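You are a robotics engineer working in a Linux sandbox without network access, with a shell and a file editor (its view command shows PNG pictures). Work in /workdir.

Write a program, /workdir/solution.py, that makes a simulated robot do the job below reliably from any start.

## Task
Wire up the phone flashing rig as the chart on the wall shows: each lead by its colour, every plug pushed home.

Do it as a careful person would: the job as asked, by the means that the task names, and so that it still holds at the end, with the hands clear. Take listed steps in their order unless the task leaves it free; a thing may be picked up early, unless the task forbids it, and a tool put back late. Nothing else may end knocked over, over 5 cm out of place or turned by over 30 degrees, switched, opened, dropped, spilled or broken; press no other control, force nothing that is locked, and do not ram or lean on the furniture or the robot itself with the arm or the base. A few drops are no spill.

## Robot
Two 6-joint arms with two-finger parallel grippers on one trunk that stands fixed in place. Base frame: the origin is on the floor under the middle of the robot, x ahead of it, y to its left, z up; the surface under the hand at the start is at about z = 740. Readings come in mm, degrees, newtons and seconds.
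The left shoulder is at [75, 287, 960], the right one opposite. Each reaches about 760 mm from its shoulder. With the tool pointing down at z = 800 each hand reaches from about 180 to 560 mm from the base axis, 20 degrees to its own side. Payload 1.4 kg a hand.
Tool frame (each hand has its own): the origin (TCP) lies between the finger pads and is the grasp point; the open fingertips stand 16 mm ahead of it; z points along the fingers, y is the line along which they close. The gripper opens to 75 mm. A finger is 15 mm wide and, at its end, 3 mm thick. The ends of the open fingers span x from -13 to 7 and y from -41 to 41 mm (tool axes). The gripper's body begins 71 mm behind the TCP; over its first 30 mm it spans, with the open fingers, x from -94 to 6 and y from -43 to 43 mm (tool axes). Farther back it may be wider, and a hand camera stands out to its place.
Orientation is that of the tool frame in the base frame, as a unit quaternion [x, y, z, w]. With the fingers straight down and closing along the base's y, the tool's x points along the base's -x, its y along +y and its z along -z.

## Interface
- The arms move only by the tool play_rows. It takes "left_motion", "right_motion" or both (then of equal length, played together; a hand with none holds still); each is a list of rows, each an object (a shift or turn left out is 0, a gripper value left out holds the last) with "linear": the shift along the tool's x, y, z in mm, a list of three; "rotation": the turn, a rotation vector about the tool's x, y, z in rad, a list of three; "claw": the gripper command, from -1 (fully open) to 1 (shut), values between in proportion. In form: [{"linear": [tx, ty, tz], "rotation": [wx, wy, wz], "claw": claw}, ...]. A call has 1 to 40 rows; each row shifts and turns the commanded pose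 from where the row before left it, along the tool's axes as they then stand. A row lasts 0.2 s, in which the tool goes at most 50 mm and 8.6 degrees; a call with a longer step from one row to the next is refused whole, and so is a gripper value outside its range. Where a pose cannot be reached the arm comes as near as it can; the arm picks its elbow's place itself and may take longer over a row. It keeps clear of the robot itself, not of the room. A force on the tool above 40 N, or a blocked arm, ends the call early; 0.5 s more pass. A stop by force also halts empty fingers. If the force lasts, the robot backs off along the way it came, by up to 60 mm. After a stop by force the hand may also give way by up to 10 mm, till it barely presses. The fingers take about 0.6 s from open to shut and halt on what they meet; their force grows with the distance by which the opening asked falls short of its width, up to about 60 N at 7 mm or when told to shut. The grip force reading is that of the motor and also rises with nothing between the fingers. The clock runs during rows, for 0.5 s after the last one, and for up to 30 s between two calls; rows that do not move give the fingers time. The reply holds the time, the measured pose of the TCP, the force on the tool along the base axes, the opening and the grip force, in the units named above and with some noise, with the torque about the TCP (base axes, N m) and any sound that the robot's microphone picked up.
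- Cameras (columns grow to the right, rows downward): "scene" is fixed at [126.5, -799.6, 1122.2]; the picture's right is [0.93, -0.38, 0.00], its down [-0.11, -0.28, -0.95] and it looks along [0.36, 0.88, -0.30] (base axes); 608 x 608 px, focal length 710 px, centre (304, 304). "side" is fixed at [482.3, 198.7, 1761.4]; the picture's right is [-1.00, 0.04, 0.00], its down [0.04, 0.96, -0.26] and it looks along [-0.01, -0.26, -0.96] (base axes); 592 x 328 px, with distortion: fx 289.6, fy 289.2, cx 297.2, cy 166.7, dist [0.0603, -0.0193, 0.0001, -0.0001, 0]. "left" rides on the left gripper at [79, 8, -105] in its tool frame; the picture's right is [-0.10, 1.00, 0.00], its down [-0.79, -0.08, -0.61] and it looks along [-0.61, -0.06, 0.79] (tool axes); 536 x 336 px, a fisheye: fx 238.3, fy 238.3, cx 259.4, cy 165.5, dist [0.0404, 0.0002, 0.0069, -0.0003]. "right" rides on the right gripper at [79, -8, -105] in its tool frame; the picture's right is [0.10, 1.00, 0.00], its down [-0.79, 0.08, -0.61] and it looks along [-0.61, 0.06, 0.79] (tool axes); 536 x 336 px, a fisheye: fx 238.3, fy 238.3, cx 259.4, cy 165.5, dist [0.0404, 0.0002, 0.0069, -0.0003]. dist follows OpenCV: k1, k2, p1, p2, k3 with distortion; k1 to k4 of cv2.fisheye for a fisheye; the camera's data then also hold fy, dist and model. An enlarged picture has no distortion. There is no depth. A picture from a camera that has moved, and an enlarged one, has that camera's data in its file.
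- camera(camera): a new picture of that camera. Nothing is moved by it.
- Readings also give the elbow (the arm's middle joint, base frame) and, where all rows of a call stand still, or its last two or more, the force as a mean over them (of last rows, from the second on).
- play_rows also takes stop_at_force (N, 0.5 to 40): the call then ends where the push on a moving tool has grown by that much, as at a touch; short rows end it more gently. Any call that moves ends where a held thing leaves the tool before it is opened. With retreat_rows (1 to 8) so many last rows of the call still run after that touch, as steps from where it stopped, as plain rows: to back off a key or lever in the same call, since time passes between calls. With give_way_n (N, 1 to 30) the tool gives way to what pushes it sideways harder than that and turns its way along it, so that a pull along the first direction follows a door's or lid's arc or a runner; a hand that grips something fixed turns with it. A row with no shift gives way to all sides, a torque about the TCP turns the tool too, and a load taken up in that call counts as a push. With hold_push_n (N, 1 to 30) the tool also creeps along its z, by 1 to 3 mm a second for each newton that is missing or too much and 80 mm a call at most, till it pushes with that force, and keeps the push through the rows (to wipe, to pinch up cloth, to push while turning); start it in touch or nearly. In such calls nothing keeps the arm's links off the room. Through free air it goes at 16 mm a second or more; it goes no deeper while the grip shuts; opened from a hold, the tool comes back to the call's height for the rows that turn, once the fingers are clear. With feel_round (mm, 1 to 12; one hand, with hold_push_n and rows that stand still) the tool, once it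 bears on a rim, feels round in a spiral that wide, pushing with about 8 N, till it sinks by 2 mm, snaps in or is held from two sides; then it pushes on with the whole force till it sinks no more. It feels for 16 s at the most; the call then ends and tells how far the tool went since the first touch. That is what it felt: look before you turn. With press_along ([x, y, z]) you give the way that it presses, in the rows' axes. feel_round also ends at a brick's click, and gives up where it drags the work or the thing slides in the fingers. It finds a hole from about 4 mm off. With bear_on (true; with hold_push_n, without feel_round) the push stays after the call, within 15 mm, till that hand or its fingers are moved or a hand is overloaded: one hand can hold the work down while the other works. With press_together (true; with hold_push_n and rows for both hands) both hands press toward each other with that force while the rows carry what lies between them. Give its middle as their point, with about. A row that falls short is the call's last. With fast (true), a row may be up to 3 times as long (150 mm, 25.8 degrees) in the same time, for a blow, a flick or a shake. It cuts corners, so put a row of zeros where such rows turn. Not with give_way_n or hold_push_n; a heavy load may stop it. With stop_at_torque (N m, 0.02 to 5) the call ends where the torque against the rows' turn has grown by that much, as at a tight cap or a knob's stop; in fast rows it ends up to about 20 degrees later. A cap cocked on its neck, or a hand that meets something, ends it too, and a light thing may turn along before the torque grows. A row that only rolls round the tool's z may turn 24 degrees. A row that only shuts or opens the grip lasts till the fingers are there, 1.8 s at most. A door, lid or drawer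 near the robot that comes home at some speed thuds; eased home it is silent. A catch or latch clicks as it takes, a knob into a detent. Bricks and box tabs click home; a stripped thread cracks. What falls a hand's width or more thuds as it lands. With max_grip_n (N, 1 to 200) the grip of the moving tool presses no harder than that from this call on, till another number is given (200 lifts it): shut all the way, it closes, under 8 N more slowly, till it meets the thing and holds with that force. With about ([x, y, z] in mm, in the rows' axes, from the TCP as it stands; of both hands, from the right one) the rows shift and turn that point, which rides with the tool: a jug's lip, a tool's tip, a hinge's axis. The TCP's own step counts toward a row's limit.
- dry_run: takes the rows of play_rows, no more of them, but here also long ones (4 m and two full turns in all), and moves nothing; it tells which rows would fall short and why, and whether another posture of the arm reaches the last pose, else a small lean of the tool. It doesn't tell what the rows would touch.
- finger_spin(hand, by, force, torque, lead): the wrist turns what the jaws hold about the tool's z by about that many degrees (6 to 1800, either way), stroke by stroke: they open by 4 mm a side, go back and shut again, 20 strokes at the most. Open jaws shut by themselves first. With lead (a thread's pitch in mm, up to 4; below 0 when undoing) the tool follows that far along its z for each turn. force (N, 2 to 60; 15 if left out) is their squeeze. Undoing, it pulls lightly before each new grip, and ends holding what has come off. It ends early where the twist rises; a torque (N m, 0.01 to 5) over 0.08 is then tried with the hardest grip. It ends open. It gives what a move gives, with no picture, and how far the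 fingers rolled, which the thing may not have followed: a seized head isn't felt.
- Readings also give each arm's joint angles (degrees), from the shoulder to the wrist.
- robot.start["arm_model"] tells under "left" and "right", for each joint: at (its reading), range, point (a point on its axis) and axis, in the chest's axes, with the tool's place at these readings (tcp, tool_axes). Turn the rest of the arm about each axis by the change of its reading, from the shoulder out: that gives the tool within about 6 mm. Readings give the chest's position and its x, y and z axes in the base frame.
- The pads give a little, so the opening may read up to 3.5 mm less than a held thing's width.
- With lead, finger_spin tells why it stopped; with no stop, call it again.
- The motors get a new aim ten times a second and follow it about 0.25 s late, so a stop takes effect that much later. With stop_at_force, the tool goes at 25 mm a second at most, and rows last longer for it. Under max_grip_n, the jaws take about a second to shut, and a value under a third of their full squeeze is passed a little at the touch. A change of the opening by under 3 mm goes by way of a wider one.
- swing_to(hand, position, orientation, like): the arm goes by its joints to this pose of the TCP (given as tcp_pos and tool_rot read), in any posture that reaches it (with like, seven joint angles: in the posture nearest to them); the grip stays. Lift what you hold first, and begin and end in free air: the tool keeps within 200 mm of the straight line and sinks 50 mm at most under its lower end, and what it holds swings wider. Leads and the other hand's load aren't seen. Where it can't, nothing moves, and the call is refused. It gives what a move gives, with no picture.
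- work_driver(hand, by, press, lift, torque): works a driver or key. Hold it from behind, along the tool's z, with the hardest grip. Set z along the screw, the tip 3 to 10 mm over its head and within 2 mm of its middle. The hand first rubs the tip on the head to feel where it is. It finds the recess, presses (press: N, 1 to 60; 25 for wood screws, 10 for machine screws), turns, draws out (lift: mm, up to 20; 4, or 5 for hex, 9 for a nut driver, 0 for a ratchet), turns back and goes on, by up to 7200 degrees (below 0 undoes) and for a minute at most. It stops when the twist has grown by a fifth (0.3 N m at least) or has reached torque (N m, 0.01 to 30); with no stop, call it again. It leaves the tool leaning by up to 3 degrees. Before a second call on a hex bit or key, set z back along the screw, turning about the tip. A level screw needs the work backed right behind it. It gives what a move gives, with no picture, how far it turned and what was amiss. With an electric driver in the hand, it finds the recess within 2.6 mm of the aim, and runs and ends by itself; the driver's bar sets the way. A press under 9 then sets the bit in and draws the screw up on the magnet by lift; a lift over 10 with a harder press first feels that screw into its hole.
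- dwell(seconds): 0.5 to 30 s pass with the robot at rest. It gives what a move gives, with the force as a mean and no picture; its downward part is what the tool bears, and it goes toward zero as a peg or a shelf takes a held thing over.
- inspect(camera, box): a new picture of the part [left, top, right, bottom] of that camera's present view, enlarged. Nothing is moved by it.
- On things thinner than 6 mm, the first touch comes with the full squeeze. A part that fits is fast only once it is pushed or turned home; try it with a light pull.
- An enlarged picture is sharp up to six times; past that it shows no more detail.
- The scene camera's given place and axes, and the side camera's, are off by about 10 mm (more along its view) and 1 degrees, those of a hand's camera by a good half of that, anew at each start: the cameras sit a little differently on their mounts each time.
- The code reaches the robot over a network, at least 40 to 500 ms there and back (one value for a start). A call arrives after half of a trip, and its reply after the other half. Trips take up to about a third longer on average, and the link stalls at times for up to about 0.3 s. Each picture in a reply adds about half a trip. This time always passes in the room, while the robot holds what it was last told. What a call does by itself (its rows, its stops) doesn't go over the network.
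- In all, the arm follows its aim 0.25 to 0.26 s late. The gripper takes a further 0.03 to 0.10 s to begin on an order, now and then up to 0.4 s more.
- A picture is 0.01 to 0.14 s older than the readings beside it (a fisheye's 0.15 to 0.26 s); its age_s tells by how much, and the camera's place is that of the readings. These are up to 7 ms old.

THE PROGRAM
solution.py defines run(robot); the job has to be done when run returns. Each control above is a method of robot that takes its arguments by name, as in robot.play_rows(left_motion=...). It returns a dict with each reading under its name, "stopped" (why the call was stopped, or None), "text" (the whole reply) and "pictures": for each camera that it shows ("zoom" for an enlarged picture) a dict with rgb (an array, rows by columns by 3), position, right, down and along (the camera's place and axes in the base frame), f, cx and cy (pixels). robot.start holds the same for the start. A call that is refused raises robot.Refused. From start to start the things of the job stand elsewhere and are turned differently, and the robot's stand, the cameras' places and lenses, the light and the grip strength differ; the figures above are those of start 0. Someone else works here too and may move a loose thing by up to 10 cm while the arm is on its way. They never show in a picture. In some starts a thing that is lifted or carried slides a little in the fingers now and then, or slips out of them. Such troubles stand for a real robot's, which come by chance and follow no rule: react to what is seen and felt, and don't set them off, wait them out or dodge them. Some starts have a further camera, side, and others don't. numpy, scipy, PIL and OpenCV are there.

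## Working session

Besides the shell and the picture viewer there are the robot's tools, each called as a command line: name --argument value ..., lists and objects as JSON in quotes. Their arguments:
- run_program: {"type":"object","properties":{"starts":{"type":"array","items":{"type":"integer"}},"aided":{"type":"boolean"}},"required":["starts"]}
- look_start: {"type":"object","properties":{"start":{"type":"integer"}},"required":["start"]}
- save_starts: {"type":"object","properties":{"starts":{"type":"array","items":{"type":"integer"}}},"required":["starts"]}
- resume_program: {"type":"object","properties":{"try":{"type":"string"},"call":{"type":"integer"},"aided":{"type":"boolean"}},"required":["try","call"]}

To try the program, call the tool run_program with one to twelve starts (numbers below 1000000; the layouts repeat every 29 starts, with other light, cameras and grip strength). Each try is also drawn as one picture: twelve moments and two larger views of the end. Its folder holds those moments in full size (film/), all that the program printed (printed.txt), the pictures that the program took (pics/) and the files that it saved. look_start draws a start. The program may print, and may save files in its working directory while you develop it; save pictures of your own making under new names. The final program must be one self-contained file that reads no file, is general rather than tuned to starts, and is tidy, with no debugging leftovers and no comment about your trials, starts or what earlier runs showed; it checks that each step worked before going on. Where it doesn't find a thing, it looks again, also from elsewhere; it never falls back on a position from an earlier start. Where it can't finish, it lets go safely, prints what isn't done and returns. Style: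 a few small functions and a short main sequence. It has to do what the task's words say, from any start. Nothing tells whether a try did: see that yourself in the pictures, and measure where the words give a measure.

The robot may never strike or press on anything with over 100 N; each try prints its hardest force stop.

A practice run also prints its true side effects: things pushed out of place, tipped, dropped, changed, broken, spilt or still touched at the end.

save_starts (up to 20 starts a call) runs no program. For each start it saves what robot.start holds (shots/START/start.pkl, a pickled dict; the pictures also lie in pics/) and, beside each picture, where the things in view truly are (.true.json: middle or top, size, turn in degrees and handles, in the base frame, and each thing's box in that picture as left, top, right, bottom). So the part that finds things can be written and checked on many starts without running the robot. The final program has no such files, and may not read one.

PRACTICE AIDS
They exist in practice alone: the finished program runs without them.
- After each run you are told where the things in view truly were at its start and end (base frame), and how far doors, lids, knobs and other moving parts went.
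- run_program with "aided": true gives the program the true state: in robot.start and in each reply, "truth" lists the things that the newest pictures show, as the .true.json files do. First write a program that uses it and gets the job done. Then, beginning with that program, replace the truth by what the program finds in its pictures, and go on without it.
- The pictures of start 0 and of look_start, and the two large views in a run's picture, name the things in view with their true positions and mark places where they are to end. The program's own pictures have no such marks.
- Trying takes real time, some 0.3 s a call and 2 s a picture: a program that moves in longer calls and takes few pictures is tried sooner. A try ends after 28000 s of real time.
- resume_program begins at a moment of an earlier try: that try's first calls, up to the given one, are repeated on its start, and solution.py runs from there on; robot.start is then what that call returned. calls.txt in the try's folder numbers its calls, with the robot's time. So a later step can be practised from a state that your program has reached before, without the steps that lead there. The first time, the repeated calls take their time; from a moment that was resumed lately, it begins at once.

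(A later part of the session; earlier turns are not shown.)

View /workdir/view/all040c.png

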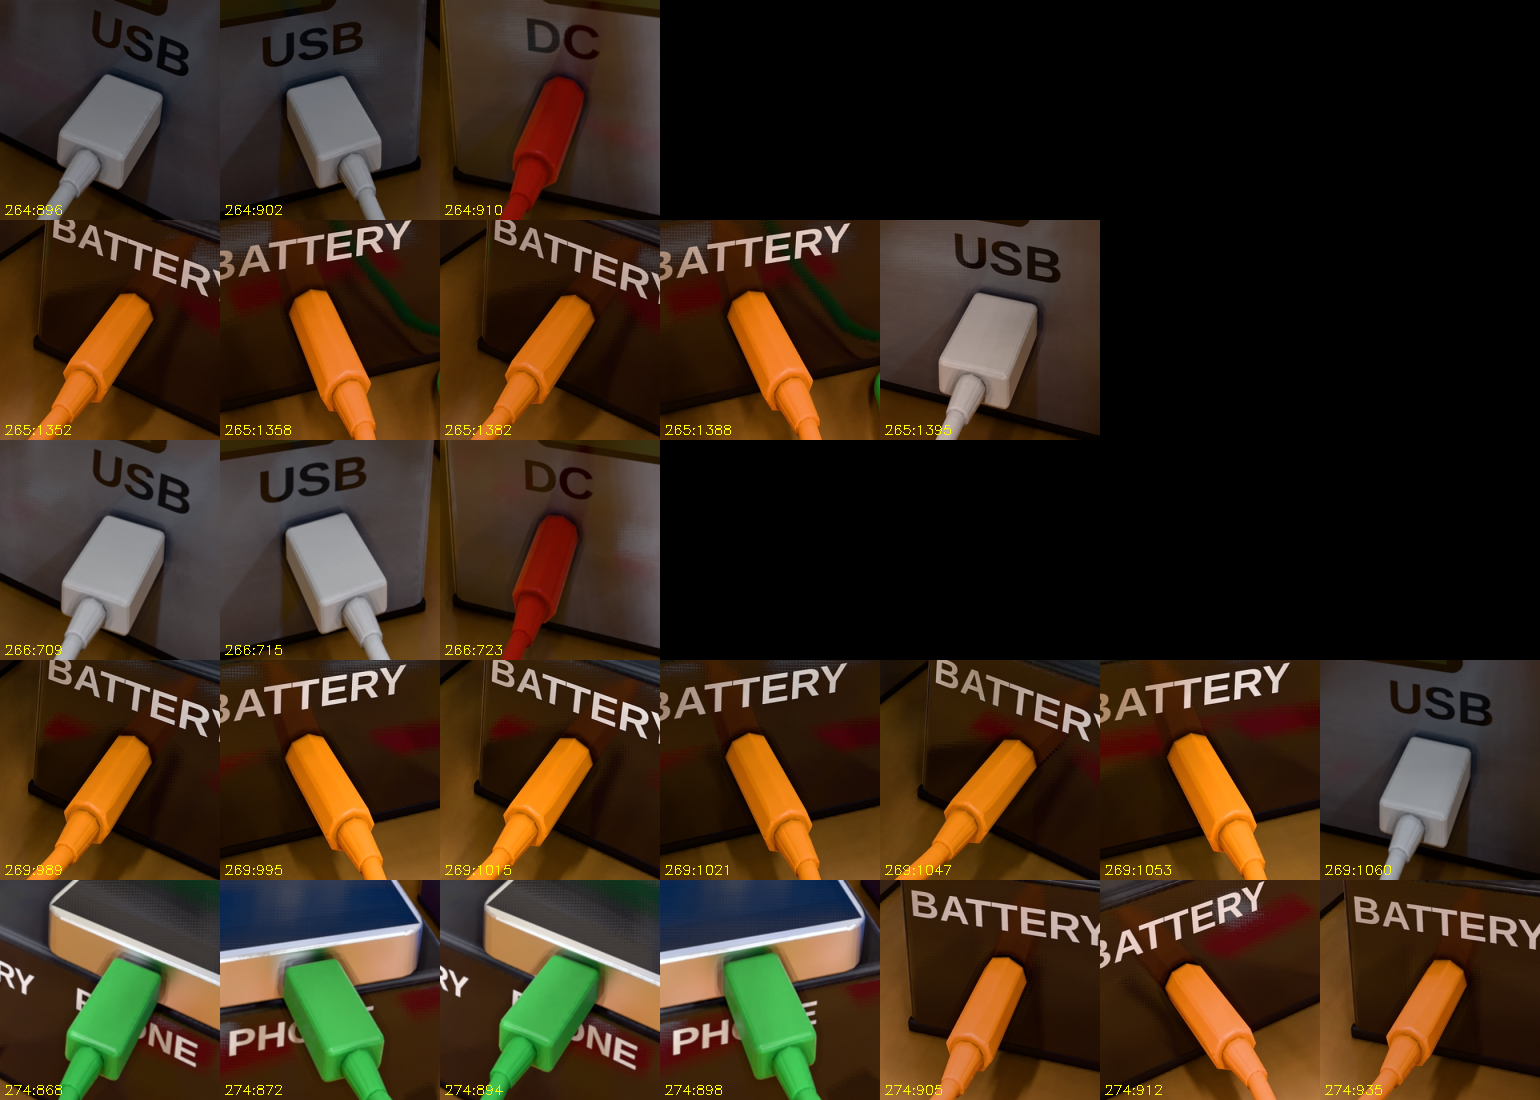

